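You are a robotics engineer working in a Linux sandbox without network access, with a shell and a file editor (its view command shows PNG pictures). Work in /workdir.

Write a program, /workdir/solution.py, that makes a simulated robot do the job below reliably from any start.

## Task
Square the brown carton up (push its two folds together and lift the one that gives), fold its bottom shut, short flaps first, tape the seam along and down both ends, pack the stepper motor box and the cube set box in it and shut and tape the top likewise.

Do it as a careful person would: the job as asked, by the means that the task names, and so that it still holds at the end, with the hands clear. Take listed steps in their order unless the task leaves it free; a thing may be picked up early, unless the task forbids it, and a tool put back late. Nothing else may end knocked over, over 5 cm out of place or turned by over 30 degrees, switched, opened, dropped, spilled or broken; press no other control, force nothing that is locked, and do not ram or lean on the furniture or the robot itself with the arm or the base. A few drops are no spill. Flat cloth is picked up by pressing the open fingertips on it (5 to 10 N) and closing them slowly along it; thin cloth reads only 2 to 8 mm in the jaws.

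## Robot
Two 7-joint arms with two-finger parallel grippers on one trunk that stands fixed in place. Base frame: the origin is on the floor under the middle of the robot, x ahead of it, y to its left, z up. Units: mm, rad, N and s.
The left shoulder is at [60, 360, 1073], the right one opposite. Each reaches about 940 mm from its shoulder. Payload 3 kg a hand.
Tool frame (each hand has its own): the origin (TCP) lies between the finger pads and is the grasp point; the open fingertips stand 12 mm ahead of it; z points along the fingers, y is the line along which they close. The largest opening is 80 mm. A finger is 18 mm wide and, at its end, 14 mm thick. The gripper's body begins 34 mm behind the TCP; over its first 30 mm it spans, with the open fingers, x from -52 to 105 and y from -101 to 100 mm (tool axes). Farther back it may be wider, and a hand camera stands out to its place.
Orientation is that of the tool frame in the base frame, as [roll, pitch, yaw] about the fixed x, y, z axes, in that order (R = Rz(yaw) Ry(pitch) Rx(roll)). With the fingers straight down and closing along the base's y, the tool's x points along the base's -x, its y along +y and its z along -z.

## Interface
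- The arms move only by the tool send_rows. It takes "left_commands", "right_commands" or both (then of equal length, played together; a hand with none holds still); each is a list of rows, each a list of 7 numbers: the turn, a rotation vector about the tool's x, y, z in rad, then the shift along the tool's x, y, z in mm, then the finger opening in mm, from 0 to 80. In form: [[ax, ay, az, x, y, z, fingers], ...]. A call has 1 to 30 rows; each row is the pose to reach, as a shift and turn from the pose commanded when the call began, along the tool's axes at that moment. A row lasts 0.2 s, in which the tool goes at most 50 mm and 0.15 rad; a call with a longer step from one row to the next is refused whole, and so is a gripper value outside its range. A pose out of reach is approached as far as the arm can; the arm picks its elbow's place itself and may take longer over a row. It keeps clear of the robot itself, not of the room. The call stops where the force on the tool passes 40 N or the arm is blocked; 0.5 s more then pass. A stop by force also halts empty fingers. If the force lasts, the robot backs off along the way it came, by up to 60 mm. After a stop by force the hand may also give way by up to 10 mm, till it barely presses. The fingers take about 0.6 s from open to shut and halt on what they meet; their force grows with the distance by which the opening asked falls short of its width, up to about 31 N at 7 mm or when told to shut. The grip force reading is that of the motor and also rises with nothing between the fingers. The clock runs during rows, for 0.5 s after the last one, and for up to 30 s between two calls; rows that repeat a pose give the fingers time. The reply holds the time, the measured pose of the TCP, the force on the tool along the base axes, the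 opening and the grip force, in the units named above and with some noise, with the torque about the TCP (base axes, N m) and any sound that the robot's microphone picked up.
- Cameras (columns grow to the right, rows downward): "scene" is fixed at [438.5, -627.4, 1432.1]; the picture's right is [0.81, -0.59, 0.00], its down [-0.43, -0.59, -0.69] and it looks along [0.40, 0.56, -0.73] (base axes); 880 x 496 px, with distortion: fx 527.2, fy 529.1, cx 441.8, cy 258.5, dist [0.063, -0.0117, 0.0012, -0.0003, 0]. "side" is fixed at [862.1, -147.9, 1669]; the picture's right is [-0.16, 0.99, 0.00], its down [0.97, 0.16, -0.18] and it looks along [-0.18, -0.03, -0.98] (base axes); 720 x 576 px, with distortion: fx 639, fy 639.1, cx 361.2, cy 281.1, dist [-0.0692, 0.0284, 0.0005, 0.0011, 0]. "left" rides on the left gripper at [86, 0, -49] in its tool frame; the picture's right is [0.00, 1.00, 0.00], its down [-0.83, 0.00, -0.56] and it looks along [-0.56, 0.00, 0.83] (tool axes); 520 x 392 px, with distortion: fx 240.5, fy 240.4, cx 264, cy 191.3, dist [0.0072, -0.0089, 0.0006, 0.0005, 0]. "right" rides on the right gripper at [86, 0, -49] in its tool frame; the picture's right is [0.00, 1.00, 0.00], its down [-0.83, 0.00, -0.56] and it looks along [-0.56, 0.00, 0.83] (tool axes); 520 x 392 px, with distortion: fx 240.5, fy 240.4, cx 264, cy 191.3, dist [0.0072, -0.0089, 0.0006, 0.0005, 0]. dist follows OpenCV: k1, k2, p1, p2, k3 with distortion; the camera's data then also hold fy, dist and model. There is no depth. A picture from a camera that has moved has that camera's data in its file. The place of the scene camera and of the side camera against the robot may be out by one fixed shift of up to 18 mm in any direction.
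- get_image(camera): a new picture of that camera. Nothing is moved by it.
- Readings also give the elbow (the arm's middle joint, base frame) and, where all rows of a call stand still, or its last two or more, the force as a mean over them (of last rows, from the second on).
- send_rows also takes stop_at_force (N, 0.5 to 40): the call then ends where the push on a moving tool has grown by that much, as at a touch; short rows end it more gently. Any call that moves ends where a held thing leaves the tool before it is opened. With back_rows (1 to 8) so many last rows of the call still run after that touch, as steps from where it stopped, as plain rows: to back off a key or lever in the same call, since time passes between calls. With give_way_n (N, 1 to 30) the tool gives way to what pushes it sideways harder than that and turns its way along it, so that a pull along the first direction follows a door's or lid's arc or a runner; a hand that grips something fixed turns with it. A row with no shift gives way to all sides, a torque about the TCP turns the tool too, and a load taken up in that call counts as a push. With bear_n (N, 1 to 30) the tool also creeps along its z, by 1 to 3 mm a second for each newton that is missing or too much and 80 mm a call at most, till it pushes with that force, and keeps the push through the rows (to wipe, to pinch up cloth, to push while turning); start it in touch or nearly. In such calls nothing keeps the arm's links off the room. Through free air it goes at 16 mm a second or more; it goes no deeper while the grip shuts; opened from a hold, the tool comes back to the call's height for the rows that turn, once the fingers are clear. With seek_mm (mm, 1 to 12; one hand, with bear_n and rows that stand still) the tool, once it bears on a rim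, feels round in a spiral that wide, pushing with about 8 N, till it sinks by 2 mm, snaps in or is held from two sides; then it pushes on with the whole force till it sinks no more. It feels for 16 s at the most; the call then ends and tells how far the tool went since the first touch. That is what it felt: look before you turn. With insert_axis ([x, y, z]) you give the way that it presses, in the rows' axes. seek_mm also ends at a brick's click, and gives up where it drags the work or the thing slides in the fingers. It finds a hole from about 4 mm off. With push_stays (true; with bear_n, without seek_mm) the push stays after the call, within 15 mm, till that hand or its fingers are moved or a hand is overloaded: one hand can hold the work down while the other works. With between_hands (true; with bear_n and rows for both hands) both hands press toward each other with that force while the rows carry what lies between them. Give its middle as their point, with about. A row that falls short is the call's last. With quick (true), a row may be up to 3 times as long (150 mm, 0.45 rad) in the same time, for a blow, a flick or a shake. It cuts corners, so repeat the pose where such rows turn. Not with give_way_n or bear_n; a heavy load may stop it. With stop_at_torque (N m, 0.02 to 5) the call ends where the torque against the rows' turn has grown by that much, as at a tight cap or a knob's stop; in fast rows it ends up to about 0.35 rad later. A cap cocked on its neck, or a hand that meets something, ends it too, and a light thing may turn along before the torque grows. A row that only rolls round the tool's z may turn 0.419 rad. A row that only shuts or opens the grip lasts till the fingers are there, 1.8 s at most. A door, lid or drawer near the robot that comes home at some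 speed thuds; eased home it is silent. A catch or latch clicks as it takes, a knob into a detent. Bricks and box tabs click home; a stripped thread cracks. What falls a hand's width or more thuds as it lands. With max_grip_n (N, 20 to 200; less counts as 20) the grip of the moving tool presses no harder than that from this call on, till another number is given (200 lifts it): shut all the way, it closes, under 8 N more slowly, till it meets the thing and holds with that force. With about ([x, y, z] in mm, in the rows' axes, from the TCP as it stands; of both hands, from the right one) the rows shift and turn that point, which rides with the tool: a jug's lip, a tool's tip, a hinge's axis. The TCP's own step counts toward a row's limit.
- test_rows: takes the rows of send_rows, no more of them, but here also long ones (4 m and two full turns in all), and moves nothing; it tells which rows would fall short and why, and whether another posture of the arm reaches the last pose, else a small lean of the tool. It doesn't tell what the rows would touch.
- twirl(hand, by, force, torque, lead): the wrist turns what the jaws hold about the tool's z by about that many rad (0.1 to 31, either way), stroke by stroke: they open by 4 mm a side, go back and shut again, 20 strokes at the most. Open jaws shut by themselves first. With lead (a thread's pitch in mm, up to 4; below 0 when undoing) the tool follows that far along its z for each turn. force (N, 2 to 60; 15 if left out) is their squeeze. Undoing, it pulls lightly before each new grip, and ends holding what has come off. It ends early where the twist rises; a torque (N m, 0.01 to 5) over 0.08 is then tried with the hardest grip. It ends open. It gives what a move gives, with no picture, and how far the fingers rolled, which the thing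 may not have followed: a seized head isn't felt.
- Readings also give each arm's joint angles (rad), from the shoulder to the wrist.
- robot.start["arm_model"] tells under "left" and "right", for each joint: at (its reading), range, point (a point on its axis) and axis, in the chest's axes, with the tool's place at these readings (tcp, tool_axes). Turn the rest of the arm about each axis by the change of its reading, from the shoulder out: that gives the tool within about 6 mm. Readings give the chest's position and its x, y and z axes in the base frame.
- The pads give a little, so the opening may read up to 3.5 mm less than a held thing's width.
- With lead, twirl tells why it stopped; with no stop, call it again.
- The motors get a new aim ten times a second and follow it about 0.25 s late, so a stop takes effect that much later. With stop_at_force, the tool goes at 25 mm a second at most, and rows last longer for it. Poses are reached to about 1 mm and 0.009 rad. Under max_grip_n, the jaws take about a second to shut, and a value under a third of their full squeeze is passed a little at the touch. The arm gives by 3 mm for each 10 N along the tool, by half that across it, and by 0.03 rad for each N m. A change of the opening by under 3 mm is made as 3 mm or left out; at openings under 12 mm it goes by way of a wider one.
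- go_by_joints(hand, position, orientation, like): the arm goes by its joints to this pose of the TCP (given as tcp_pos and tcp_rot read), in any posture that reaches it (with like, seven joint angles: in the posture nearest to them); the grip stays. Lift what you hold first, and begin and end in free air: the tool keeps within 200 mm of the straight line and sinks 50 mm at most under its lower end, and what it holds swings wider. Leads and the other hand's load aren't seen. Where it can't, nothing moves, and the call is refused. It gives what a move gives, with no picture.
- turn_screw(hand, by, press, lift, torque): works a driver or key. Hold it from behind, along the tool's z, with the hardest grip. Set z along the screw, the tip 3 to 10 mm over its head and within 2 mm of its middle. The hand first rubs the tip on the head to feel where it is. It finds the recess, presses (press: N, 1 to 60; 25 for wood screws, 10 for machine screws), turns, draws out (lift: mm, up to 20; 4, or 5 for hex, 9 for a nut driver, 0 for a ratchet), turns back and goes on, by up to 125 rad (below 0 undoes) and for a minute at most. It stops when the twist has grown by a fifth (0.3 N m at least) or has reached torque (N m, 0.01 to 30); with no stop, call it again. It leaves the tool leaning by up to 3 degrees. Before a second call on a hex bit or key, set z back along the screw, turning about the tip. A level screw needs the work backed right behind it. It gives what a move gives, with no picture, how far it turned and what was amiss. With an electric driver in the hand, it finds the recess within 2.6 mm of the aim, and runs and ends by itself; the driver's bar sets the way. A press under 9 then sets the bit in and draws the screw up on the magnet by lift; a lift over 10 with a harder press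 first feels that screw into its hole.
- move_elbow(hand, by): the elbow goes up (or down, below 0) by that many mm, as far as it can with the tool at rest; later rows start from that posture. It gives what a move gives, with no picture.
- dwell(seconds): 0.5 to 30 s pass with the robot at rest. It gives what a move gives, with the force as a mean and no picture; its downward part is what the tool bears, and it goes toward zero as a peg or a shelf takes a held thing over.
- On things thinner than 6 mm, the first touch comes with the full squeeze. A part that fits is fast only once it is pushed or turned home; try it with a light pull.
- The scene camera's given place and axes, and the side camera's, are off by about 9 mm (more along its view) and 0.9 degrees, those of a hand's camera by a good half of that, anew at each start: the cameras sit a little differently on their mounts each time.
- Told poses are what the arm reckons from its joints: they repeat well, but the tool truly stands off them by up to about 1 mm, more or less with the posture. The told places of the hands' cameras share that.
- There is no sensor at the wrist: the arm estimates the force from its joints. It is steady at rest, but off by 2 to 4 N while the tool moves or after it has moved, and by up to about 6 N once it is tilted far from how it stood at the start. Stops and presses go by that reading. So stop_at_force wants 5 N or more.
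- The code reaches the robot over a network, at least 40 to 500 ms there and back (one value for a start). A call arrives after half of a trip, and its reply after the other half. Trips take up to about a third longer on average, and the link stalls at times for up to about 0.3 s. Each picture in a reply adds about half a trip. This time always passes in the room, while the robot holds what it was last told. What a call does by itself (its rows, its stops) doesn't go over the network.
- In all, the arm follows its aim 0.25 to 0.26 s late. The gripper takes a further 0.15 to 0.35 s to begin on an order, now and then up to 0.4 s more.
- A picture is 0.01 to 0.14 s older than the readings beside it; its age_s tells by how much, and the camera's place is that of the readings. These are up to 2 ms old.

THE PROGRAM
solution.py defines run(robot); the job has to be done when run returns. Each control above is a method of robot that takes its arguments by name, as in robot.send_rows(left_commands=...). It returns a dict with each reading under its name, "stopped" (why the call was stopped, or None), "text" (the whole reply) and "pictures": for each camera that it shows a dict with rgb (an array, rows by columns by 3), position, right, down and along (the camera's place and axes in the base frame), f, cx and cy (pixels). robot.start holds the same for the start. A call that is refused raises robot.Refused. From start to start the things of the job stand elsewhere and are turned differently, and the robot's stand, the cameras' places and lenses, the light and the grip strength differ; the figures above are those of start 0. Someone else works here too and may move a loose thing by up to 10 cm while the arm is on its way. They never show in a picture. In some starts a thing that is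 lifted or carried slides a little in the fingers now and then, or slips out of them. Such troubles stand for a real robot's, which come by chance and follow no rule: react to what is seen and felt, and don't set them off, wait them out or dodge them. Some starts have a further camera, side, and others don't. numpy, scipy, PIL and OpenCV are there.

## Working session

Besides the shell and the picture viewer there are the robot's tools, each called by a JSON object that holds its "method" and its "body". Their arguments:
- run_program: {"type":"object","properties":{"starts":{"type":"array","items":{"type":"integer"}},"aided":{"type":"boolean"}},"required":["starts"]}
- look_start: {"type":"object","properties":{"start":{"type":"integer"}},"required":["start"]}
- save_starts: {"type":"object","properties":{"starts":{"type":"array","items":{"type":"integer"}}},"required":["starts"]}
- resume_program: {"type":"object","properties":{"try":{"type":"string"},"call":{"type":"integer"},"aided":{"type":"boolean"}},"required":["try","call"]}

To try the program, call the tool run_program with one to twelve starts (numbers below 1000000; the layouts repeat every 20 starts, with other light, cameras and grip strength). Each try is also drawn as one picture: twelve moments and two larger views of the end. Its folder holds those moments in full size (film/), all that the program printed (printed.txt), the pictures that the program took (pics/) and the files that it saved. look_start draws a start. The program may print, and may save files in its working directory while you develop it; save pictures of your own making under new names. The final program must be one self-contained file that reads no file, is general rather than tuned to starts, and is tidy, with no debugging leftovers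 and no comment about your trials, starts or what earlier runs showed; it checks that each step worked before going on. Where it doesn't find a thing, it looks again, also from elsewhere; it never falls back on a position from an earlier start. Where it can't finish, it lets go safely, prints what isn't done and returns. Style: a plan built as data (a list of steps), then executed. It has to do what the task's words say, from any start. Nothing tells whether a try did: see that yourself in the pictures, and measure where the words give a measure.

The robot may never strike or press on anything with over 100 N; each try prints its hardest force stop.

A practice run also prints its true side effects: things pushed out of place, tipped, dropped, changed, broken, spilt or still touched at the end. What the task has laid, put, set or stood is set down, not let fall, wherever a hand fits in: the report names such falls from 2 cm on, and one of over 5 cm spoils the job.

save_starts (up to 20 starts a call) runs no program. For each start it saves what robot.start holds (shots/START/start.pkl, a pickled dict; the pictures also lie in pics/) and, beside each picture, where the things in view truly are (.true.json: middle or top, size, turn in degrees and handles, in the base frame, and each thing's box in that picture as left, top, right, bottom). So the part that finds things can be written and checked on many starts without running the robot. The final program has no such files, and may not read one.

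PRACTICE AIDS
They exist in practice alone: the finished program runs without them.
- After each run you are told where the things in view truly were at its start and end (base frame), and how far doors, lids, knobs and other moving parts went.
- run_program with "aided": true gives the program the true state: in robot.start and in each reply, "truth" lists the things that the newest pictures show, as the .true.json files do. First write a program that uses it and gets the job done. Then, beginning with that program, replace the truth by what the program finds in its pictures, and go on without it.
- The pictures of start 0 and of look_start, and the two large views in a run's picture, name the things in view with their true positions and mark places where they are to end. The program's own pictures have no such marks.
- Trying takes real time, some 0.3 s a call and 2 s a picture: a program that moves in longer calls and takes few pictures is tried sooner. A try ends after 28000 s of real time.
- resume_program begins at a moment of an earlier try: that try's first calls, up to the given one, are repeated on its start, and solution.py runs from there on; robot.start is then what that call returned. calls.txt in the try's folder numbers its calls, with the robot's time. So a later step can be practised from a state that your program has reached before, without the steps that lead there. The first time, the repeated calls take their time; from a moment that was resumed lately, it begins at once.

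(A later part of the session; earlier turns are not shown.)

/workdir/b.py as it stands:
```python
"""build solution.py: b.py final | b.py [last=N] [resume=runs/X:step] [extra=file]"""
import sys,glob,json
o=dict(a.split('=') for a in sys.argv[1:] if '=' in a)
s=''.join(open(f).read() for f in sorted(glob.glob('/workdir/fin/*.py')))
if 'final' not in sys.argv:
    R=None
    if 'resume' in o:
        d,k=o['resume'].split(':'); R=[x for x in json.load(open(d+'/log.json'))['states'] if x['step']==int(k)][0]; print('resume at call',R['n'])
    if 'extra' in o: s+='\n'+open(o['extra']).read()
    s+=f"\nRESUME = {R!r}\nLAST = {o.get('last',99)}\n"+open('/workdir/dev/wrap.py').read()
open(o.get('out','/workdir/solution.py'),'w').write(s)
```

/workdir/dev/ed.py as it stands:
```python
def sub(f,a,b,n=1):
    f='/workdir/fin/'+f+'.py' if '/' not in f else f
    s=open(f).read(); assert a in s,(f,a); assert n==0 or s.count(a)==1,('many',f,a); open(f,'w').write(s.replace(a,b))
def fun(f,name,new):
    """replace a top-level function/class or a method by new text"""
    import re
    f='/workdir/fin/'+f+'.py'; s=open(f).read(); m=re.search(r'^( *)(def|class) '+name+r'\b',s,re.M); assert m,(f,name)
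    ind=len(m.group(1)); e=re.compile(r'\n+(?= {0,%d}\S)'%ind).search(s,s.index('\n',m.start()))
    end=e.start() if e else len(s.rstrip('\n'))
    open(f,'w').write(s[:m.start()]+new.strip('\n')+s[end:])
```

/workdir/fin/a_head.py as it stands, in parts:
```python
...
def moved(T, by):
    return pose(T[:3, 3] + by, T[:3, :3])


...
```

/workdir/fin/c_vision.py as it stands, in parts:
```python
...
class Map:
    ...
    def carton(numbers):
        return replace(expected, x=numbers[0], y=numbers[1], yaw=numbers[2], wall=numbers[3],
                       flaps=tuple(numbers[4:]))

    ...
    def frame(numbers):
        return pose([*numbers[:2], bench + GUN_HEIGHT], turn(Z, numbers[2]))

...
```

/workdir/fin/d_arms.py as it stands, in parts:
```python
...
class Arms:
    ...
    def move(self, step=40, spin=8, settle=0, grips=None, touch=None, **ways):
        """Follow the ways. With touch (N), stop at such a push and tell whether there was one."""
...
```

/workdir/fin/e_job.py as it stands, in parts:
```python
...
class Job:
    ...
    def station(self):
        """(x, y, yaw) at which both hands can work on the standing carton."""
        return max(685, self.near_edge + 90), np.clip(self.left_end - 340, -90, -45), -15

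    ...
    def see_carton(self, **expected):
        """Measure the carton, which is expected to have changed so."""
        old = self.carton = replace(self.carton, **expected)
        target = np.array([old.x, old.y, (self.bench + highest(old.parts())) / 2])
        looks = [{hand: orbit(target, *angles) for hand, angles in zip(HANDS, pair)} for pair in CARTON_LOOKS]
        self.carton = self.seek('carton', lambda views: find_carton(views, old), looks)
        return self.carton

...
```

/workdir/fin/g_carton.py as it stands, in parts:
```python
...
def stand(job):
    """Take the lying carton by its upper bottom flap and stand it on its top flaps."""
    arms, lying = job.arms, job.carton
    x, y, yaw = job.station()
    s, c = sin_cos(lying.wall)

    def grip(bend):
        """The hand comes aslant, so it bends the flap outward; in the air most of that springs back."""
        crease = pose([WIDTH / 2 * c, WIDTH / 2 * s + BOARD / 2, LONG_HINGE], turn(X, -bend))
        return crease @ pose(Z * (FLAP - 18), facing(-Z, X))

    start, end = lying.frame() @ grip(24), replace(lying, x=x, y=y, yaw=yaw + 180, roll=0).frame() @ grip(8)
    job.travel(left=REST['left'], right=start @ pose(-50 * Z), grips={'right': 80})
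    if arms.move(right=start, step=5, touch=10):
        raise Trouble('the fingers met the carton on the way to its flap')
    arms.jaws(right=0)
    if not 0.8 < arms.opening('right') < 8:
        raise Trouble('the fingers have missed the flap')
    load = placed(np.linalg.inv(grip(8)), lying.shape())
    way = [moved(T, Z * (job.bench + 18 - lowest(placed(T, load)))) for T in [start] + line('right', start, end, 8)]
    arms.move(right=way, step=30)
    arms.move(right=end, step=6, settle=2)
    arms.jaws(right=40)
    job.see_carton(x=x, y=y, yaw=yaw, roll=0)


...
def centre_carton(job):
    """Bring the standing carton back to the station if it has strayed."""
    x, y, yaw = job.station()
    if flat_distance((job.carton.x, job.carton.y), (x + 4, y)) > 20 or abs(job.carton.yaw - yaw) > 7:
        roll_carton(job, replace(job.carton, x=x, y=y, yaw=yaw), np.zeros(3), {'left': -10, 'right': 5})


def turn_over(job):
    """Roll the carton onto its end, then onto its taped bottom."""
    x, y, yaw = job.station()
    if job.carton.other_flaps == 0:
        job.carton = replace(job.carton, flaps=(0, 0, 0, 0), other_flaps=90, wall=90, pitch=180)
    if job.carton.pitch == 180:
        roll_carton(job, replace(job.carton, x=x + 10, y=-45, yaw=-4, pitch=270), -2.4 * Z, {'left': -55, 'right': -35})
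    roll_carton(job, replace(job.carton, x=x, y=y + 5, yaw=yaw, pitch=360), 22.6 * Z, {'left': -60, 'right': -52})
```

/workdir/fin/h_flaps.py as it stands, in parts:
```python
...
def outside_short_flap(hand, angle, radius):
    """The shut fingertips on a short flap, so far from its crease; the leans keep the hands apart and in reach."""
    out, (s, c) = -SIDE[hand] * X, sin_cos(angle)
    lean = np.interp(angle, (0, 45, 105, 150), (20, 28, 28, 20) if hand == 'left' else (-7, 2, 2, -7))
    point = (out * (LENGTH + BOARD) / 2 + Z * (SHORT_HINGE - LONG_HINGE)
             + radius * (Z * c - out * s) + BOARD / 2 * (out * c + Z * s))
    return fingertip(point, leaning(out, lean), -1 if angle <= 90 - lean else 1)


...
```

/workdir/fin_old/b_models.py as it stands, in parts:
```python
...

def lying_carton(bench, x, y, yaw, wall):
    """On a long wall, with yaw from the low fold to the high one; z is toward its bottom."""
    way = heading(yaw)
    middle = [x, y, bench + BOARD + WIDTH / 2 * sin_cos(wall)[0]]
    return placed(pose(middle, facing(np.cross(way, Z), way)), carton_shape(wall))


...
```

```bash
cd /workdir && grep PROBE runs/037_start15/log.txt; grep ' test ' runs/037_start15/log.txt | grep -v margin | cut -c1-160 | head
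```

```text
#12 PROBE 685 -45 -15 +--- -+-+ tape True
#21 PROBE 685 -45 -23 +--- ++-- tape False
#30 PROBE 685 -45 -30 ++-+ +++- tape False
#39 PROBE 685 -80 -23 +--- ++-+ tape True
#48 PROBE 685 -80 -30 ++-+ +-+- tape False
#54 PROBE none +-+-- [0.35,0.21,0.3,2.12,-0.37,0.53,0.67] [185,287.8,1366] [0.25,0.87,0.24,0.97,-0.27,1.23,-2.4] [338.9,-268.1,1215.9]
#56 PROBE  after [0.38,0.5,0.22,2,-0.62,0.37,0.84] [260,259.9,1310.9] [-0.09,1.02,0.77,1.26,-0.83,1.07,-2.1] [365,-331,1186]
#70 PROBE rout +---+ [0.31,0.21,0.34,2.11,-0.39,0.54,0.68] [185.9,290,1366] [-0.12,1.17,1.19,0.91,-1.13,1.48,-2.18] [369.8,-321.1,1170]
#72 PROBE  after [0.38,0.5,0.23,2,-0.62,0.37,0.84] [260.1,260,1311] [-0.25,1.23,1.13,1.24,-1.2,1.24,-2] [378.3,-363,1145.9]
#87 PROBE both +---- [0.83,0.2,-0.18,2.13,-0.19,0.51,0.54] [166,265.8,1367] [-0.12,1.17,1.2,0.9,-1.13,1.48,-2.18] [370.1,-320,1168]
#89 PROBE  after [0.74,0.49,-0.13,2.03,-0.21,0.31,0.56] [230.2,218,1313.1] [-0.25,1.23,1.13,1.25,-1.2,1.24,-2] [378.1,-365,1146.9]
#21 test probe right hand would fall short: row 13 (row 13: joint 5 at its end (1 is at the shoulder); short by 63.0 mm and 0.367 rad; another po
#30 test probe right hand would fall short: row 12, 13, 14, 15, 16 (row 12: joint 5 at its end (1 is at the shoulder); short by 21.0 mm and 0.105
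#48 test probe right hand would fall short: row 12, 13, 14, 15 (row 12: joint 5 at its end (1 is at the shoulder); short by 6.0 mm and 0.035 rad;
```

```bash
cd /workdir
python - <<'E'
exec(open('dev/ed.py').read())
sub('h_flaps',"lean = np.interp(angle, (0, 45, 105, 150), (20, 28, 28, 20) if hand == 'left' else (-7, 2, 2, -7))","lean = np.interp(angle, (0, 45, 135, 150, 168), (20, 28, 28, 20, 20) if hand == 'left' else (-7, 2, 2, -2, -7))")
sub('h_flaps',"-1 if angle <= 90 - lean else 1)","np.clip((angle + lean - 90) / 15, -1, 1))")
sub('e_job',"np.clip(self.left_end - 340, -90, -45), -15","-70, -14")
sub('g_carton',"(x + 4, y)) > 20 or abs(job.carton.yaw - yaw) > 7","(x, y)) > 16 or abs(job.carton.yaw - yaw) > 5")
sub('g_carton',"replace(lying, x=x, y=y, yaw=yaw + 180, roll=0).frame() @ grip(8)","replace(lying, x=x + 9, y=y - 17, yaw=yaw + 180, roll=0).frame() @ grip(8)")
sub('g_carton',"arms.move(right=end, step=6, settle=2)","arms.move(right=moved(end, 3 * Z), step=6, settle=2)")
sub('g_carton',"job.see_carton(x=x, y=y, yaw=yaw, roll=0)","job.see_carton(x=x, y=y, yaw=yaw, roll=0, wall=86)")
sub('g_carton',"x=x, y=y + 5, yaw=yaw, pitch=360","x=x, y=y, yaw=yaw, pitch=360")
E
python dev/dry2.py 15 6 | cut -c1-200; python b.py
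```

```text
=== layout 15
   take stepper motor box left [727. 267. 776.   0.  -0.   0.  88.]
   take cube set box left [ 793.  129.  761.   35.  -28.    0. -128.]
slide the flat carton into reach: the fingers do not bear on the carton.
  joints left True [-0.   -0.33  0.    2.4   0.    1.07 -0.  ]
  joints right True [-0.   -0.33  0.    2.4   0.    1.07 -0.  ]
roll_carton turn_over   #168  {} (168, 'fin', 'fin') l m0.04 [709.  27. 859.] [-0.   0.8  0.5  1.7  1.7  0.6 -3.6] r m0.27 [ 660. -167.  859.] [ 0.1  0.5  0.2  2.1  2.1  0.6 -3.4]
roll_carton turn_over   #169  {} (132, 'fin', 'fin') l m0.03 [704.  10. 859.] [ 0.   0.8  0.4  1.7  1.8  0.6 -3.6] r m0.28 [ 665. -150.  859.] [ 0.2  0.5  0.1  2.1  2.1  0.6 -3.3]
roll_carton turn_over   #170  {} (132, 'fin', 'fin') l m0.04 [704.  10. 871.] [ 0.1  0.8  0.4  1.7  1.8  0.6 -3.6] r m0.33 [ 665. -150.  871.] [ 0.3  0.5 -0.   2.1  2.1  0.6 -3.3]
travel roll_carton turn_over   #179  {} (162, 'cam', 'cam') l m0.00 [682. 104. 854.] [ 0.8  0.7 -0.6  2.   2.3  1.1 -3.6] r m0.00 [ 661. -191.  854.] [ 0.4  0.5 -0.3  2.2  2.2  1.  -3.6]
roll_carton turn_over   #180  {} (168, 'fin', 'fin') l m0.00 [679.  57. 844.] [ 0.9  0.8 -0.6  2.   2.4  1.1 -3.6] r m0.00 [ 665. -143.  844.] [ 0.5  0.6 -0.3  2.1  2.3  0.9 -3.6]
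roll_carton turn_over   #181  {} (132, 'fin', 'fin') l m0.00 [677.  39. 844.] [ 0.9  0.8 -0.6  2.   2.4  1.1 -3.6] r m0.00 [ 666. -125.  844.] [ 0.6  0.6 -0.4  2.1  2.3  0.9 -3.6]
roll_carton turn_over   #182  {} (132, 'fin', 'fin') l m0.00 [677.  39. 856.] [ 0.9  0.7 -0.6  2.   2.4  1.  -3.6] r m0.03 [ 666. -125.  856.] [ 0.7  0.6 -0.4  2.1  2.3  0.9 -3.6]
roll_carton turn_over   #183  {} (132, 'fin', 'fin') l m0.07 [705.  10. 823.] [ 0.1  1.3  0.3  0.9  0.6  1.5 -1.5] r m0.13 [ 666. -150.  823.] [ 0.   0.8  0.1  1.7  1.1  1.2 -1.6]
roll_carton turn_over   #184  {} (132, 'fin', 'fin') l m0.04 [705.  10. 811.] [ 0.1  1.3  0.3  0.8  0.6  1.5 -1.5] r m0.87 [ 666. -150.  811.] [ 0.   0.8  0.1  1.7  1.1  1.2 -1.6]
roll_carton turn_over   #185  {} (138, 'fin', 'fin') l m0.04 [708.  20. 811.] [ 0.1  1.3  0.3  0.8  0.6  1.5 -1.5] r m0.88 [ 663. -161.  811.] [-0.   0.8  0.1  1.7  1.   1.2 -1.6]
roll_carton turn_over   #186  {} (199, 'fin', 'fin') l m0.03 [719.  64. 811.] [ 0.1  1.3  0.3  0.8  0.6  1.5 -1.5] r m0.91 [ 652. -204.  811.] [-0.1  0.8  0.1  1.7  1.   1.2 -1.7]
trace fold_long_flaps   #215  {} (24, 'cam', 'cam') l m0.52 [698. -20. 915.] [ 0.5  0.8  0.   1.3 -0.   1.1 -1.3]
The carton is packed, shut and taped.
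calls 262
=== layout 6
   take cube set box left [ 739.   56.  761.    0.   -0.    0. -148.]
draw_box_nearer <genexpr> stow_boxes   #40  {} (489, 'l7', 'hand') l m0.00 [929. 154. 799.] [ 0.2  1.4  0.1  0.8 -0.3  0.  -2.9]
draw_box_nearer <genexpr> stow_boxes   #41  {} (506, 'l7', 'hand') l m0.08 [850. 216. 799.] [ 0.3  1.1 -0.3  1.4 -0.7 -0.3 -2.3]
   take stepper motor box left [848. 217. 776.  -7. -19.   0. -21.]
slide the flat carton into reach: the fingers do not bear on the carton.
  joints left True [-0.   -0.33  0.    2.4   0.    1.07 -0.  ]
  joints right True [-0.   -0.33  0.    2.4   0.    1.07 -0.  ]
slide the flat carton into reach: the fingers do not bear on the carton.
  joints left True [-0.   -0.33  0.    2.4   0.    1.07 -0.  ]
  joints right True [-0.   -0.33  0.    2.4   0.    1.07 -0.  ]
slide the flat carton into reach: the fingers do not bear on the carton.
  joints left True [-0.   -0.33  0.    2.4   0.    1.07 -0.  ]
  joints right True [-0.   -0.33  0.    2.4   0.    1.07 -0.  ]
Not done: slide the flat carton into reach; square the carton; stand it bottom up; spread the long bottom flaps; fold the short bottom flaps; fold the long bottom flaps; tape the bottom; turn the cart
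calls 87
```

```bash
cd /workdir && sed -i "s/\[2\]<755/[2]<758/" dev/dry2.py && python b.py
```

```text
(no output)
```

{"method": "run_program", "body": {"starts": [15,6], "aided": true}}

```text
start 15: the program ran to its end; ended at 139 s after 124 calls; force stops 0; side effects: none; picture: runs/038_start15/film.png
truly, at the start (base frame, mm): brown carton middle [693.0, -51.0, 742.0], turned -97.0 degrees; stepper motor box middle [727.0, 267.0, 765.0], turned -92.0 degrees; brown carton inside top [653.0, -46.0, 813.0], turned -97.0 degrees; cube set box middle [880.0, 78.0, 755.0], turned 52.0 degrees; brown carton back bottom flap middle [595.0, -180.0, 751.0], turned to 0.0 degrees (shut 90.0, open 0.0); brown carton back wall middle [675.0, -190.0, 751.0], turned to 178.0 degrees (shut 90.0, open 0.0); brown carton right wall middle [672.0, -220.0, 744.0], turned to 2.0 degrees (shut 90.0, open 0.0); brown carton back top flap middle [756.0, -200.0, 751.0], turned to 0.0 degrees (shut 90.0, open 0.0); brown carton front bottom flap middle [612.0, -41.0, 742.0], turned to 0.0 degrees (shut 90.0, open 0.0); brown carton right top flap middle [749.0, -229.0, 744.0], turned to -0.0 degrees (shut 90.0, open 0.0); brown carton left bottom flap middle [619.0, -12.0, 748.0], turned to 0.0 degrees (shut 90.0, open 0.0); brown carton left wall middle [696.0, -21.0, 748.0], turned to 2.0 degrees (shut 90.0, open 0.0); brown carton front top flap middle [773.0, -61.0, 742.0], turned to 0.0 degrees (shut 90.0, open 0.0); brown carton left top flap middle [773.0, -31.0, 748.0], turned to 0.0 degrees (shut 90.0, open 0.0)
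truly, at the end (base frame, mm): brown carton middle [693.0, -51.0, 742.0], turned -97.0 degrees; stepper motor box middle [598.0, 342.0, 765.0], turned -179.0 degrees; brown carton inside top [653.0, -46.0, 813.0], turned -97.0 degrees; cube set box middle [942.0, 60.0, 755.0], turned 45.0 degrees; brown carton right bottom flap middle [595.0, -210.0, 744.0], turned to -0.0 degrees (shut 90.0, open 0.0); brown carton back bottom flap middle [595.0, -180.0, 751.0], turned to 0.0 degrees (shut 90.0, open 0.0); brown carton right wall middle [672.0, -220.0, 744.0], turned to 2.0 degrees (shut 90.0, open 0.0); brown carton back wall middle [675.0, -190.0, 751.0], turned to 178.0 degrees (shut 90.0, open 0.0); brown carton right top flap middle [749.0, -229.0, 744.0], turned to -0.0 degrees (shut 90.0, open 0.0); brown carton back top flap middle [756.0, -200.0, 751.0], turned to 0.0 degrees (shut 90.0, open 0.0)
truly, parts that move: brown carton back bottom flap turns from 90 (shut) to 0 (open) degrees: 0 at the start, 0 to 0 on the way, 0 at the end; brown carton back wall turns from 90 (shut) to 0 (open) degrees: 178 at the start, 178 to 178 on the way, 178 at the end; brown carton right wall turns from 90 (shut) to 0 (open) degrees: 2 at the start, 2 to 2 on the way, 2 at the end; brown carton back top flap turns from 90 (shut) to 0 (open) degrees: 0 at the start, 0 to 0 on the way, 0 at the end; brown carton front bottom flap turns from 90 (shut) to 0 (open) degrees: 0 at the start, 0 to 0 on the way, 0 at the end; brown carton right top flap turns from 90 (shut) to 0 (open) degrees: -0 at the start, -0 to -0 on the way, -0 at the end; brown carton left bottom flap turns from 90 (shut) to 0 (open) degrees: 0 at the start, 0 to 0 on the way, 0 at the end; brown carton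 left wall turns from 90 (shut) to 0 (open) degrees: 2 at the start, 2 to 2 on the way, 2 at the end
#49 move the boxes out of the way: the cube set box is not where it was.
#64 move the boxes out of the way: no hand can take the cube set box.
#78 move the boxes out of the way: no hand can take the cube set box.
#92 move the boxes out of the way: no hand can take the cube set box.
#106 move the boxes out of the way: no hand can take the cube set box.
#120 move the boxes out of the way: no hand can take the cube set box.
#124 Not done: move the boxes out of the way; slide the flat carton into reach; square the carton; stand it bottom up; spread the long bottom flaps; fold the short bottom flap

start 6: the program ran to its end; ended at 804 s after 326 calls; force stops 0; side effects: none; picture: runs/038_start6/film.png
truly, at the start (base frame, mm): brown carton middle [767.0, -137.0, 742.0], turned -105.0 degrees; stepper motor box middle [932.0, 153.0, 765.0], turned 69.0 degrees; brown carton inside top [729.0, -127.0, 813.0], turned -105.0 degrees; cube set box middle [739.0, 56.0, 755.0], turned 32.0 degrees; brown carton back bottom flap middle [653.0, -252.0, 751.0], turned to 0.0 degrees (shut 90.0, open 0.0); brown carton back wall middle [732.0, -273.0, 751.0], turned to 178.0 degrees (shut 90.0, open 0.0); brown carton front bottom flap middle [689.0, -117.0, 742.0], turned to 0.0 degrees (shut 90.0, open 0.0); brown carton left bottom flap middle [700.0, -88.0, 748.0], turned to 0.0 degrees (shut 90.0, open 0.0); brown carton left wall middle [775.0, -108.0, 748.0], turned to 2.0 degrees (shut 90.0, open 0.0); brown carton back top flap middle [811.0, -293.0, 751.0], turned to 0.0 degrees (shut 90.0, open 0.0); brown carton front top flap middle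 [846.0, -158.0, 742.0], turned to 0.0 degrees (shut 90.0, open 0.0); brown carton left top flap middle [850.0, -128.0, 748.0], turned to 0.0 degrees (shut 90.0, open 0.0)
truly, at the end (base frame, mm): brown carton middle [708.0, 9.0, 856.0], turned 167.0 degrees; stepper motor box middle [795.0, 298.0, 765.0], turned 0.0 degrees; brown carton inside top [692.0, -60.0, 896.0], turned 167.0 degrees; cube set box middle [645.0, 297.0, 755.0], turned 0.0 degrees; brown carton back wall middle [670.0, -129.0, 856.0], turned to 92.4 degrees (shut 90.0, open 0.0); brown carton back bottom flap middle [678.0, -94.0, 902.0], turned to 90.3 degrees (shut 90.0, open 0.0); brown carton right bottom flap middle [624.0, -46.0, 895.0], turned to 94.9 degrees (shut 90.0, open 0.0); brown carton right wall middle [590.0, -37.0, 856.0], turned to 87.6 degrees (shut 90.0, open 0.0); brown carton back top flap middle [670.0, -129.0, 775.0], turned to 0.8 degrees (shut 90.0, open 0.0); brown carton left bottom flap middle [754.0, -74.0, 897.0], turned to 92.4 degrees (shut 90.0, open 0.0); brown carton front bottom flap middle [700.0, -25.0, 902.0], turned to 90.4 degrees (shut 90.0, open 0.0)
truly, parts that move: brown carton back bottom flap turns from 90 (shut) to 0 (open) degrees: 0 at the start, -53.4 to 90.5 on the way, 90.3 at the end; brown carton back wall turns from 90 (shut) to 0 (open) degrees: 178 at the start, 45 to 178 on the way, 92.4 at the end; brown carton front bottom flap turns from 90 (shut) to 0 (open) degrees: 0 at the start, -56 to 90.4 on the way, 90.4 at the end; brown carton left bottom flap turns from 90 (shut) to 0 (open) degrees: 0 at the start, 0 to 153.1 on the way, 92.4 at the end; brown carton left wall turns from 90 (shut) to 0 (open) degrees: 2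 at the start, 2 to 135 on the way, 87.6 at the end; brown carton back top flap turns from 90 (shut) to 0 (open) degrees: 0 at the start, -1.4 to 1.8 on the way, 0.8 at the end; brown carton front top flap turns from 90 (shut) to 0 (open) degrees: 0 at the start, -1.4 to 4 on the way, 1.7 at the end; brown carton left top flap turns from 90 (shut) to 0 (open) degrees: 0 at the start, 0 to 0 on the way, -0 at the end
#223 tape the bottom: the tape does not cover the seam and both ends.
#280 tape the bottom: the tape does not cover the seam and both ends.
#322 tape the bottom: the tape does not cover the seam and both ends.
#326 Not done: tape the bottom; turn the carton over; spread the long top flaps; pack the stepper motor box; pack the cube set box; fold the short top flaps; fold the long top
```

```bash
cd /workdir && sed -n '/STEP 1/,/^#66/p' runs/038_start15/log.txt | cut -c1-200 | head -60
```

```text
#24 STEP 1 move the boxes out of the way
#26 24s  travel look see_box stow_boxes l[654,276,962] e[0,-0.3,0.1] F[0,-1,-1] o80.0 T[0.26,-0.06,0.07] r[499,-360,1080] e[-0.8,-0.1,-0.3] F[1,2,-2] o80.0 T[-0.16,0.23,0.01] 
#27 pic left look see_box stow_boxes C[684,-120.5,746.5] y-97.0 t0 w2 S[727,267,765] y-92.0 Q[880,78,755] y52.0
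#27 = find_box B[728.4,266] y87.9 (70.0, 50.0, 50.0) 0.2s
#29 27s  travel look see_box stow_boxes l[727,129,1005] e[-0.6,-0.1,-0.1] F[0,0,-2] o80.0 r[500,-360,1080] e[-0.4,0.1,-0.2] F[-1,0,-2] o80.0 
#30 pic left look see_box stow_boxes C[684,-120.5,746.5] y-97.0 t0 w2 S[727,267,765] y-92.0 Q[880,78,755] y52.0
#30 = find_box B[881.5,76.3] y51.2 (80.0, 55.0, 30.0) 0.3s
#31 30s  travel rest shift_box stow_boxes l[500,360,1080] e[-0.5,0.2,0.3] F[-0,0,-3] o80.0 r[500,-360,1080] e[-0.4,0.4,-0.1] F[-0,-2,-3] o80.0 
#34 34s  travel come_to_box take_box shift_box st l[729,266,846] e[0.8,0.3,-0.3] F[-0,0,-3] o80.0 
#35 pic left come_to_box take_box shift_box stow_boxe C[684,-120.5,746.5] y-97.0 t0 w2 S[727,267,765] y-92.0 Q[880,78,755] y52.0
#35 = refit_box (B[726.4,264.6] y87.6 (70.0, 50.0, 50.0) 0.91) 0.0s
#36 35s  take_box shift_box stow_boxes l[726,264,831] e[0.1,-0.5,-0.1] F[-0,-0,-1] o80.0 
#37 37s  take_box shift_box stow_boxes l[727,264,776] e[0.6,-0.3,0.2] F[0,0,-1] o80.0 T[0.15,0.08,0.2] 
#38 39s  jaws take_box shift_box stow_boxes l[726,264,776] e[0.1,-0.1,0.3] F[1,-0,-2] o49.9 
#39 43s  carry_box shift_box stow_boxes l[595,342,784] e[-0.4,0.2,-0.2] F[-1,1,-4] o49.9 
#40 44s  carry_box shift_box stow_boxes l[595,342,776] e[0.4,0,-0.6] F[-0,0,-4] o49.9 
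#41 46s  jaws shift_box stow_boxes l[595,342,776] e[0.4,0.1,-0.6] F[-1,-0,-2] o80.0 
#43 47s  travel look see_box shift_box stow_boxes l[595,342,862] e[-0.2,0.3,0.1] F[0,-0,-2] o80.0 r[500,-360,1080] e[-0.2,0.4,-0.1] F[-0,-1,-2] o80.0 T[0.21,0.06,0.13] 
#44 53s  travel look see_box shift_box stow_boxes l[520,344,962] e[-0.5,-0.1,-0.3] F[-0,1,-3] o80.0 r[500,-360,1080] e[-0.1,0.3,0.1] F[-1,-1,-2] o80.0 
#45 pic left look see_box shift_box stow_boxes C[684,-120.5,746.5] y-97.0 t0 w2 S[598,342,765] y-179.0 Q[880,78,755] y52.0
#45 = find_box B[600.5,341.3] y180.5 (70.0, 50.0, 50.0) 0.4s
#46 55s  travel rest shift_box stow_boxes l[500,360,1080] e[-0.4,-0.2,0.2] F[1,1,-3] o80.0 r[500,-360,1080] e[0.1,0.1,0] F[0,-1,-1] o80.0 
#48 59s  travel come_to_box draw_box_nearer stow_ l[882,76,834] e[-0.4,-0.6,-0.5] F[0,0,-1] o80.0 
#49 pic left come_to_box draw_box_nearer stow_boxes S[598,342,765] y-179.0 Q[927,64,755] y46.0
#49 = refit_box (B[880.4,75.1] y51.9 (80.0, 55.0, 30.0) 0.13) 0.0s
#49 PRINT move the boxes out of the way: the cube set box is not where it was.
#50 61s  jaws withdraw l[882,76,834] e[-0.3,-0.3,-0.3] F[1,0,-1] o80.0 r[500,-360,1080] e[-0.1,-0.1,0.1] F[1,-0,-1] o80.0 
#51 62s  travel rest withdraw l[882,76,872] e[-0,0.3,-0.6] F[0,1,-0] o80.0 r[500,-360,1080] e[0,0.1,0.1] F[0,-1,-1] o80.0 
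#52 67s  travel rest withdraw l[500,360,1080] e[-0.4,0,-0] F[0,1,-2] o80.0 r[500,-360,1080] e[0,0.1,0.1] F[-1,-2,-1] o80.0 T[0.2,0.08,0.17] 
#53 68s go_b ease withdraw l[500,360,1080] e[0.5,0.1,0.3] F[-0,-0,-1] o80.0 r[500,-360,1080] e[0,0.1,0.1] F[-1,-1,-2] o80.0 
#54 70s go_b ease withdraw l[500,360,1080] e[0.2,0.2,0.4] F[-1,-0,-1] o80.0 r[500,-360,1080] e[0,0,0.4] F[-2,-2,-0] o80.0 T[0.22,-0.09,0.15] 
#56 71s  travel look see_box stow_boxes l[526,344,961] e[-0.1,-0.3,-0.6] F[1,0,-2] o80.0 T[0.13,0.26,0.09] r[500,-360,1080] e[0,0,0.4] F[-1,-2,-1] o80.0 T[0.27,-0.04,0.1] 
#57 pic left look see_box stow_boxes C[684,-120.5,746.5] y-97.0 t0 w2 S[598,342,765] y-179.0 Q[942,60,755] y45.0
#57 = find_box B[600.4,341.3] y180.2 (70.0, 50.0, 50.0) 0.4s
#59 74s  travel look see_box stow_boxes l[728,129,1005] e[-0.1,-0.5,-0.4] F[-0,1,-3] o80.0 r[500,-360,1080] e[0,-0.3,0.3] F[-2,-2,-1] o80.0 T[0.3,-0.12,0.11] 
#60 pic left look see_box stow_boxes C[684,-120.5,746.5] y-97.0 t0 w2 S[598,342,765] y-179.0 Q[942,60,755] y45.0
#60 = find_box B[945.2,58.7] y40.8 (80.0, 55.0, 30.0) 0.6s
#61 78s  travel rest shift_box stow_boxes l[500,360,1080] e[-0.1,-0.1,0.4] F[-1,1,-2] o80.0 r[500,-360,1080] e[0.1,0.3,0.2] F[-2,-2,-1] o80.0 T[0.25,-0.09,0.06] 
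#62 test draw_box_nearer stow_boxes left hand would fall short: row 8, 9, 10, 11 (row 8: the arm is stretched; short by 53.0 mm and 4.485 rad; another posture of the 
#63 test draw_box_nearer stow_boxes left hand would fall short: row 8, 9, 10 (row 8: the arm is stretched; short by 53.0 mm and 4.485 rad; another posture of the arm 
#64 test draw_box_nearer stow_boxes left hand would fall short: row 8, 9, 10, 11 (row 8: the arm is stretched; short by 53.0 mm and 4.485 rad; another posture of the 
#64 PRINT move the boxes out of the way: no hand can take the cube set box.
#65 80s  jaws withdraw l[500,360,1080] e[0,-0.3,0.3] F[-1,1,-2] o80.0 r[500,-360,1080] e[0.1,0.1,0.2] F[-2,-2,-1] o80.0 T[0.24,-0.09,0.08] 
#66 81s  travel rest withdraw l[500,360,1080] e[0,-0.3,0.3] F[-1,1,-2] o80.0 r[500,-360,1080] e[0.1,0.1,0.2] F[-2,-2,-1] o80.0 T[0.23,-0.1,0.07] 
```

```bash
cd /workdir && grep -v ' travel ' runs/038_start6/log.txt | sed -n '/STEP 4/,/^#223 PRINT/p' | cut -c1-230
```

```text
#147 STEP 4 stand it bottom up
#149 279s  stand r[619,-50,902] e[0.1,0.7,0.1] F[2,2,-4] o80.0 T[-0.29,-0.21,-0.11] 
#150 282s  jaws stand r[620,-50,903] e[0.4,0,1.6] F[2,0,-2] o4.8 T[-0.22,-0.7,-0.13] 
#151 288s  stand r[658,-157,972] e[-0.4,0.3,0.6] F[-0,0,-0] o3.2 
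#152 290s  stand r[658,-156,958] e[0.2,0.4,1.5] F[-1,0,4] o3.2 
#153 292s  jaws stand r[658,-156,957] e[-0,0.6,0.4] F[0,0,2] o40.2 
#157 pic left look see_carton stand C[684,-71.5,856] y166.0 t90 w86 S[795,298,765] y0.0 Q[645,297,755] y0.0
#158 pic right look see_carton stand C[684,-71.5,856] y166.0 t90 w86 S[795,298,765] y0.0 Q[645,297,755] y0.0
#158 = find_carton C[683.8,-70.9] y-14.7 w87.7 f[-1,0,1,-0] r0 p0 b739.9 0.4s
#158 STEP 5 spread the long bottom flaps
#160 308s  trace spread_long_flaps l[693,2,970] e[0.4,0.2,0.7] F[-0,0,0] o50.0 r[675,-143,970] e[-0.1,0.6,0.3] F[1,0,1] o50.0 
#164 pic left look see_carton spread_long_flaps C[684,-70.5,856] y165.0 t90 w87 b(-31,0,-31,-0) S[795,298,765] y0.0 Q[645,297,755] y0.0
#165 pic right look see_carton spread_long_flaps C[684,-70.5,856] y165.0 t90 w87 b(-31,0,-31,-0) S[795,298,765] y0.0 Q[645,297,755] y0.0
#165 = find_carton C[683.5,-70.7] y-15.0 w87.4 f[-29,0,-30,-0] r0 p0 b739.9 0.4s
#165 STEP 6 fold the short bottom flaps
#167 323s  trace fold_short_flaps l[610,-52,900] e[0.7,-0.7,7.1] F[-2,1,13] o0.0 r[752,-88,895] e[0.2,0.5,4.9] F[-0,-2,8] o0.0 
#168 326s  trace fold_short_flaps l[603,-48,888] e[5.5,-0.4,6.8] F[14,-3,10] o0.0 T[0.15,0.49,-0.28] r[761,-88,886] e[-2.8,4.4,8.3] F[-11,2,14] o0.0 T[-0.19,0.13,-0.16] 
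#169 352s dwel wait fold_short_flaps l[603,-48,888] e[5.1,-0.7,6.7] F[13,-3,10] o0.0 T[0.15,0.47,-0.26] r[761,-88,886] e[-2.5,4.2,8.1] F[-9,3,13] o0.0 T[-0.28,0.22,0.01] 
#170 354s  trace fold_short_flaps l[615,-52,916] e[0.6,0.4,1.1] F[0,2,1] o0.0 T[-0.15,0.18,-0.2] r[754,-89,912] e[0.4,0.6,0.2] F[0,1,0] o0.0 
#174 pic left look see_carton fold_short_flaps C[689,-72,856] y165.0 t90 w89 b(-31,93,-31,96) S[795,298,765] y0.0 Q[645,297,755] y0.0
#175 pic right look see_carton fold_short_flaps C[689,-72,856] y165.0 t90 w89 b(-31,93,-31,96) S[795,298,765] y0.0 Q[645,297,755] y0.0
#175 = find_carton C[688.8,-70.6] y-15.2 w89.6 f[-31,86,-29,93] r0 p0 b739.9 0.4s
#175 STEP 7 fold the long bottom flaps
#177 370s  trace press_long_flaps fold_long_flaps l[703,-23,932] e[1.7,1.8,4.5] F[2,4,6] o49.8 T[0.12,0.21,-0.19] r[677,-116,933] e[1,0.2,5.6] F[-0,-4,10] o50.0 T[0.26,0.3,0.18] 
#178 372s  trace press_long_flaps fold_long_flaps l[702,-27,918] e[0.4,-2.2,11.7] F[0,-3,19] o49.8 T[-0.2,0.41,-0.22] r[678,-113,918] e[1.8,2.8,11.7] F[3,4,21] o50.0 T[0.18,0.49,0.1] 
#179 388s dwel wait fold_long_flaps l[702,-27,918] e[0.4,-2.3,11.7] F[0,-3,19] o49.8 T[-0.2,0.4,-0.21] r[678,-114,918] e[1.8,2.7,11.7] F[3,4,21] o50.0 T[0.21,0.49,0.08] 
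#180 390s  trace fold_long_flaps l[707,-4,957] e[0.3,0.7,1.1] F[-0,1,0] o50.0 T[0.27,-0.01,-0.21] r[670,-136,956] e[-0.4,0.6,0.1] F[1,1,-1] o50.0 T[-0.08,0.27,0.07] 
#184 pic left look see_carton fold_long_flaps C[694,-60.5,856] y165.0 t90 w88 b(53,93,53,95) S[795,298,765] y0.0 Q[645,297,755] y0.0
#185 pic right look see_carton fold_long_flaps C[694,-60.5,856] y165.0 t90 w88 b(53,93,53,95) S[795,298,765] y0.0 Q[645,297,755] y0.0
#185 = find_carton C[693.4,-60.4] y-15.1 w88.7 f[53,92,53,91] r0 p0 b739.9 0.4s
#185 STEP 8 tape the bottom
#187 403s  tape l[624,-42,930] e[0.4,0.2,3.9] F[1,-0,7] o45.5 T[0.25,0.21,0.02] 
#188 405s  tape l[624,-42,919] e[0.2,-0.3,5.7] F[-2,1,11] o45.2 
#190 pic right take_gun tape C[694,-59.5,856] y165.0 t90 w88 b(89,93,90,95) S[795,298,765] y0.0 Q[645,297,755] y0.0 G[794,-586,769] y10.0
#190 = find_gun T[794.6,-586,768.9] y10.2 0.2s
#191 411s  take_gun tape l[624,-42,919] e[0.3,-0.1,5.3] F[-2,1,10] o45.5 r[753,-611,815] e[0.3,-0.2,1.2] F[1,1,-1] o60.0 
#192 414s  take_gun tape l[624,-42,919] e[0.3,-0.1,5.2] F[-1,1,10] o45.5 r[753,-610,770] e[0.6,0.5,0.7] F[0,-0,-1] o60.0 
#193 416s  jaws take_gun tape l[624,-42,919] e[0.3,-0.1,5.2] F[-2,1,10] o45.5 r[752,-610,770] e[0.2,0.6,0.7] F[-2,0,2] o22.0 T[0.13,0.37,0.18] 
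#194 423s  tape l[624,-42,919] e[0.3,-0.4,5.3] F[0,1,10] o45.5 T[0.01,0.24,-0.09] r[718,-332,1134] e[-0.2,1.2,0.8] F[2,-1,-5] o22.0 T[0.56,0.3,0.39] 
#195 425s  tape l[624,-42,919] e[0.4,-0.4,5.3] F[0,1,9] o45.5 T[-0.09,0.26,-0.11] r[732,-277,1160] e[0.1,0.5,0.5] F[3,-1,-7] o22.0 T[0.46,0.18,0.47] 
#196 427s  run_tape tape l[624,-42,919] e[0.3,-0.4,5.3] F[1,-0,10] o45.5 T[-0.14,0.2,-0.14] r[850,-102,1119] e[-0.1,0.3,0.1] F[5,-2,-7] o22.0 T[0.33,0.22,0.58] 
#197 429s  roll meet run_tape tape l[624,-42,919] e[0.4,-0.4,5.3] F[1,1,10] o45.5 T[-0.11,0.21,-0.14] r[851,-102,1038] e[0.4,0.3,0.2] F[4,0,-7] o22.0 T[0.41,0.23,0.28] 
#198 432s  roll meet run_tape tape l[624,-42,919] e[-0.2,-0.3,5.3] F[-1,1,10] o45.5 T[-0.08,0.26,-0.1] r[832,-98,1038] e[1.9,-1.2,1.2] F[8,-1,-6] o22.0 T[0.28,-0.49,0.11] 
#199 437s  roll run_tape tape l[624,-42,919] e[0.3,-0.3,5.2] F[0,0,9] o45.5 r[822,-95,1104] e[0,0.6,0.2] F[3,-0,-7] o22.0 T[0.44,0.17,0.27] heard: rip, rip 
#200 438s  roll meet run_tape tape l[624,-42,919] e[0.3,-0.3,5.3] F[0,1,10] o45.5 r[802,-89,1112] e[0.1,0.4,0.4] F[5,-0,-6] o22.0 T[0.36,0.32,0.5] 
#201 440s  roll meet run_tape tape l[624,-42,918] e[0.3,-0.3,4.8] F[1,0,9] o45.5 r[802,-89,1104] e[0,0.6,1.2] F[4,0,-2] o22.0 T[0.25,0.43,0.49] 
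#202 446s  roll run_tape tape l[624,-42,918] e[0.2,-0.2,4.5] F[1,0,8] o45.5 r[704,-63,1105] e[0.1,0.5,4.2] F[6,-1,4] o22.0 T[0.38,-0.04,0.54] heard: rip, rip, rip, rip 
#203 448s  run_tape tape l[617,-29,957] e[0.2,0.3,0.6] F[0,1,2] o46.0 T[0.01,0.22,-0.19] 
#204 454s  run_tape tape l[709,-3,925] e[0.5,0.8,0.6] F[1,1,1] o80.0 T[-0.17,0.11,-0.35] 
#205 456s  run_tape tape l[709,-3,918] e[0.7,0.5,6.7] F[-2,2,13] o80.0 T[0.01,0.27,-0.08] 
#206 462s  roll run_tape tape l[710,-3,918] e[0.9,0.5,6.7] F[-2,2,14] o80.0 T[0.02,0.26,-0.1] r[575,-28,1110] e[0.1,0.4,0.1] F[4,0,-7] o22.0 T[0.35,0.22,0.39] heard: rip, rip, rip 
#207 467s  roll run_tape tape l[710,-3,918] e[1.7,1,6.6] F[2,0,12] o80.0 r[391,22,956] e[0.3,0.4,0] F[5,1,-8] o23.8 T[0.45,0.38,0.52] heard: snap, rip, snap 
#208 468s  roll meet run_tape tape l[710,-3,918] e[1.7,0.8,6.6] F[1,1,13] o80.0 r[390,22,936] e[-0.5,0.5,0.2] F[3,1,-7] o23.8 T[0.38,0.46,0.16] 
#209 470s  roll meet run_tape tape l[710,-3,918] e[1.7,0.9,6.6] F[1,0,13] o80.0 r[405,18,936] e[0,0.1,0] F[4,1,-8] o23.8 T[0.34,0.25,0.25] 
#210 474s  roll run_tape tape l[711,-3,918] e[2,0.9,6.6] F[2,0,13] o80.0 r[408,17,892] e[-1.4,0.7,-0.1] F[1,1,-7] o23.8 T[0.44,0.51,0.18] heard: rip 
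#211 481s  roll run_tape tape l[711,-2,918] e[2.2,1.2,6.6] F[2,1,13] o79.8 T[0.04,0.18,-0.19] r[458,4,987] e[-0.4,0.7,-0.2] F[4,0,-7] o23.8 T[0.36,0.34,0.3] 
#212 483s  roll run_tape tape l[711,-2,918] e[2.2,1.2,6.6] F[2,1,13] o79.8 T[0.07,0.21,-0.23] r[419,14,988] e[-0.1,0.2,0.7] F[4,-0,-7] o23.5 T[0.46,0.52,0.34] 
#213 487s  run_tape tape l[746,134,1028] e[0.6,0.4,0.8] F[0,1,1] o80.0 r[584,-238,1162] e[0.2,-0,-0.1] F[4,1,-7] o22.0 T[0.36,0.42,0.39] heard: snap 
#214 494s  put_gun_back tape r[650,-610,1000] e[0.2,0.4,0.4] F[1,-0,-4] o22.0 T[-0.12,0.55,-0.09] 
#215 496s  put_gun_back tape r[753,-609,784] e[0.5,1.4,0.4] F[1,1,-4] o22.0 T[-0.3,0.49,-0.13] 
#216 499s  put_gun_back tape r[753,-611,771] e[0.6,0.1,1.4] F[2,1,-2] o22.0 T[-0.36,-0.16,-0.07] 
#217 501s  jaws put_gun_back tape r[752,-610,770] e[0.2,0.6,0.4] F[0,0,-1] o60.0 T[0.15,0.23,-0.04] 
#218 503s  put_gun_back tape r[753,-610,880] e[0.3,0.7,1] F[1,-0,-1] o60.0 
#222 pic left look see_carton tape C[695.5,-54.5,856] y165.0 t90 w88 b(90,92,90,95) S[795,298,765] y0.0 Q[645,297,755] y0.0
#223 pic right look see_carton tape C[695.5,-54.5,856] y165.0 t90 w88 b(90,92,90,95) S[795,298,765] y0.0 Q[645,297,755] y0.0
#223 = find_carton C[694.8,-55.3] y-14.7 w88.6 f[84,90,84,93] r0 p0 b739.9 0.4s
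#223 = tape_shown (0.00 0.38 0.00) 0.0s
#223 PRINT tape the bottom: the tape does not cover the seam and both ends.
```

```bash
cd /workdir
ls runs/038_start6/pics/5[0-2]*.png; ls exp; cat exp/e20.py; sed -n '/STEP 1/,/STEP 2/p' runs/038_start6/log.txt | grep -E 'draw_box|test' | cut -c1-170 | head -20
```

```text
e1.py
e10.py
e11.py
e12.py
e13.py
e14.py
e15.py
e16.py
e17.py
e18.py
e19.py
e2.py
e20.py
e21.py
e22.py
e23.py
e24.py
e25.py
e3.py
e30.py
e4.py
e5.py
e6.py
e7.py
e8.py
e9.py
fl.py
gun.py
sq.py
tn.py
up.py
N0=136
def run(robot):
    try: go(robot)
    except SystemExit: pass
def snd(b): return ' '.join(l.replace('heard: ','') for l in b.last['text'].split('\n') if 'hear' in l)
def go(robot):
    b = Bot(robot); b.grip={'left':40,'right':0}; C0[:2]=703.5,-94
    b.cmd['left']=hold(-75,-3)
    def m(*ks,step=4,q=False):
        b.move(right=[gp(*k) for k in ks],step=step,turn=.06,hold=2); r=b.last
        Gc = b.at('right') @ inv(GG); p = (Gc @ [*ROLLER, 1])[:3] - C0
        if not q or snd(b): print(b.n,*np.round(ks[-1],1),'|%.1f %.1f'%(-p@U,p[2]),'tq%.2f Fs%.1f Fz%.1f o%.1f'%(np.array(r['right_wrist_torque'])@V,-b.force('right')@U,r['right_contact_force'][2],r['right_opening']),snd(b))
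        if r['right_opening']>23.5: raise SystemExit
        return snd(b)
    m((-40,11.5,0)); m((-25,11.5,0)); m((-10,11.5,0))
    b.move(left=[hold(-75,8),hold(-85,40,10)],step=10); print(flaps(b))
    b.move(left=[side(-60,60,100,40),side(0,30,70,40),side(0,8,58,40)],step=25)
    b.move(left=side(0,-1,58,40),step=3,hold=3); print(b.n,FF(b),flaps(b))
    for s,l in ((5,10),(20,20),(35,30),(50,40),(65,50),(80,60),(92,60)): m((s,11.5,l))
    print(flaps(b,'scene'),b.q('right'))
    for k in ((98,12,60),(104,10,70),(109,6,80),(112,0,90),(113,-8,90),(113,-20,90),(113,-35,90),(113,-50,90)): m(k)
    b.pic('scene');b.pic('right'); print(b.q('right'))
    for l in (70,55,45,35,25):
        if 'snap' in m((114,-50,l)): break
    b.pic('scene')
    for s in (120,130,145,160): m((s,-50,l))
    b.move(left=side(0,60,90,40)); print(flaps(b,'scene','left','side'))
#32 test shift_box stow_boxes left hand would fall short: row 8, 9, 10 (row 8: the arm is stretched; short by 41.0 mm and 3.752 rad; another posture of the arm 
#33 test shift_box stow_boxes left hand would fall short: row 8 (row 8: the arm is stretched; short by 39.0 mm and 3.613 rad; another posture of the arm reaches
#50 test shift_box stow_boxes left hand would fall short: row 8, 9, 10 (row 8: the arm is stretched; short by 41.0 mm and 3.752 rad; another posture of the arm 
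#51 test shift_box stow_boxes left hand would fall short: row 8 (row 8: the arm is stretched; short by 39.0 mm and 3.613 rad; another posture of the arm reaches
#52 test draw_box_nearer stow_boxes left hand would fall short: row 5, 6 (row 5: the arm is stretched; short by 12.0 mm and 0.0 rad; another posture of the arm reache
#53 test draw_box_nearer stow_boxes left hand would fall short: row 5, 6 (row 5: the arm is stretched; short by 12.0 mm and 0.0 rad; another posture of the arm reache
#54 test draw_box_nearer stow_boxes left hand would fall short: row 5, 6 (row 5: the arm is stretched; short by 12.0 mm and 0.0 rad; another posture of the arm reache
#55 test draw_box_nearer stow_boxes left hand would fall short: row 5, 6 (row 5: the arm is stretched; short by 12.0 mm and 0.0 rad; another posture of the arm reache
#57 80s  travel come_to_box draw_box_nearer stow_ l[931,153,855] e[-0.1,0.9,0.2] F[0,0,1] o79.8 T[-0.15,0.12,-0.2] 
#58 pic left come_to_box draw_box_nearer stow_boxes C[749.5,-205,746.5] y-105.0 t0 w2 S[932,153,765] y69.0 Q[645,297,755] y0.0
#59 83s  draw_box_nearer stow_boxes l[932,152,805] e[1.1,0.5,6.1] F[-2,1,9] o9.8 
#60 86s  draw_box_nearer stow_boxes l[853,214,800] e[-0,0.5,1.1] F[-1,1,1] o9.8 T[0.11,0.23,-0.14] 
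#62 88s  travel look see_box draw_box_nearer stow l[853,214,892] e[0.2,0.5,-0.1] F[-0,1,1] o9.8 T[-0.1,0.26,-0.15] r[500,-360,1080] e[0.1,0.5,0.1] F[1,1,-0] o80.0 T[-0.02
#63 91s  travel look see_box draw_box_nearer stow l[781,228,963] e[0.2,0.7,0.8] F[-0,-0,-0] o79.5 r[500,-360,1080] e[-0.2,0.4,0.2] F[1,1,0] o80.0 
#64 pic left look see_box draw_box_nearer stow_boxes C[749.5,-205,746.5] y-105.0 t0 w2 S[933,160,765] y69.0 Q[645,297,755] y0.0
#66 test shift_box stow_boxes left hand would fall short: row 8, 9, 10 (row 8: the arm is stretched; short by 41.0 mm and 3.752 rad; another posture of the arm 
#67 test shift_box stow_boxes left hand would fall short: row 8 (row 8: the arm is stretched; short by 39.0 mm and 3.613 rad; another posture of the arm reaches
#68 test draw_box_nearer stow_boxes left hand would fall short: row 5, 6 (row 5: the arm is stretched; short by 10.0 mm and 0.0 rad; another posture of the arm reache
#69 test draw_box_nearer stow_boxes left hand would fall short: row 5, 6 (row 5: the arm is stretched; short by 10.0 mm and 0.0 rad; another posture of the arm reache
#70 test draw_box_nearer stow_boxes left hand would fall short: row 5, 6 (row 5: the arm is stretched; short by 10.0 mm and 0.0 rad; another posture of the arm reachels: cannot access 'runs/038_start6/pics/5[0-2]*.png': No such file or directory
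```

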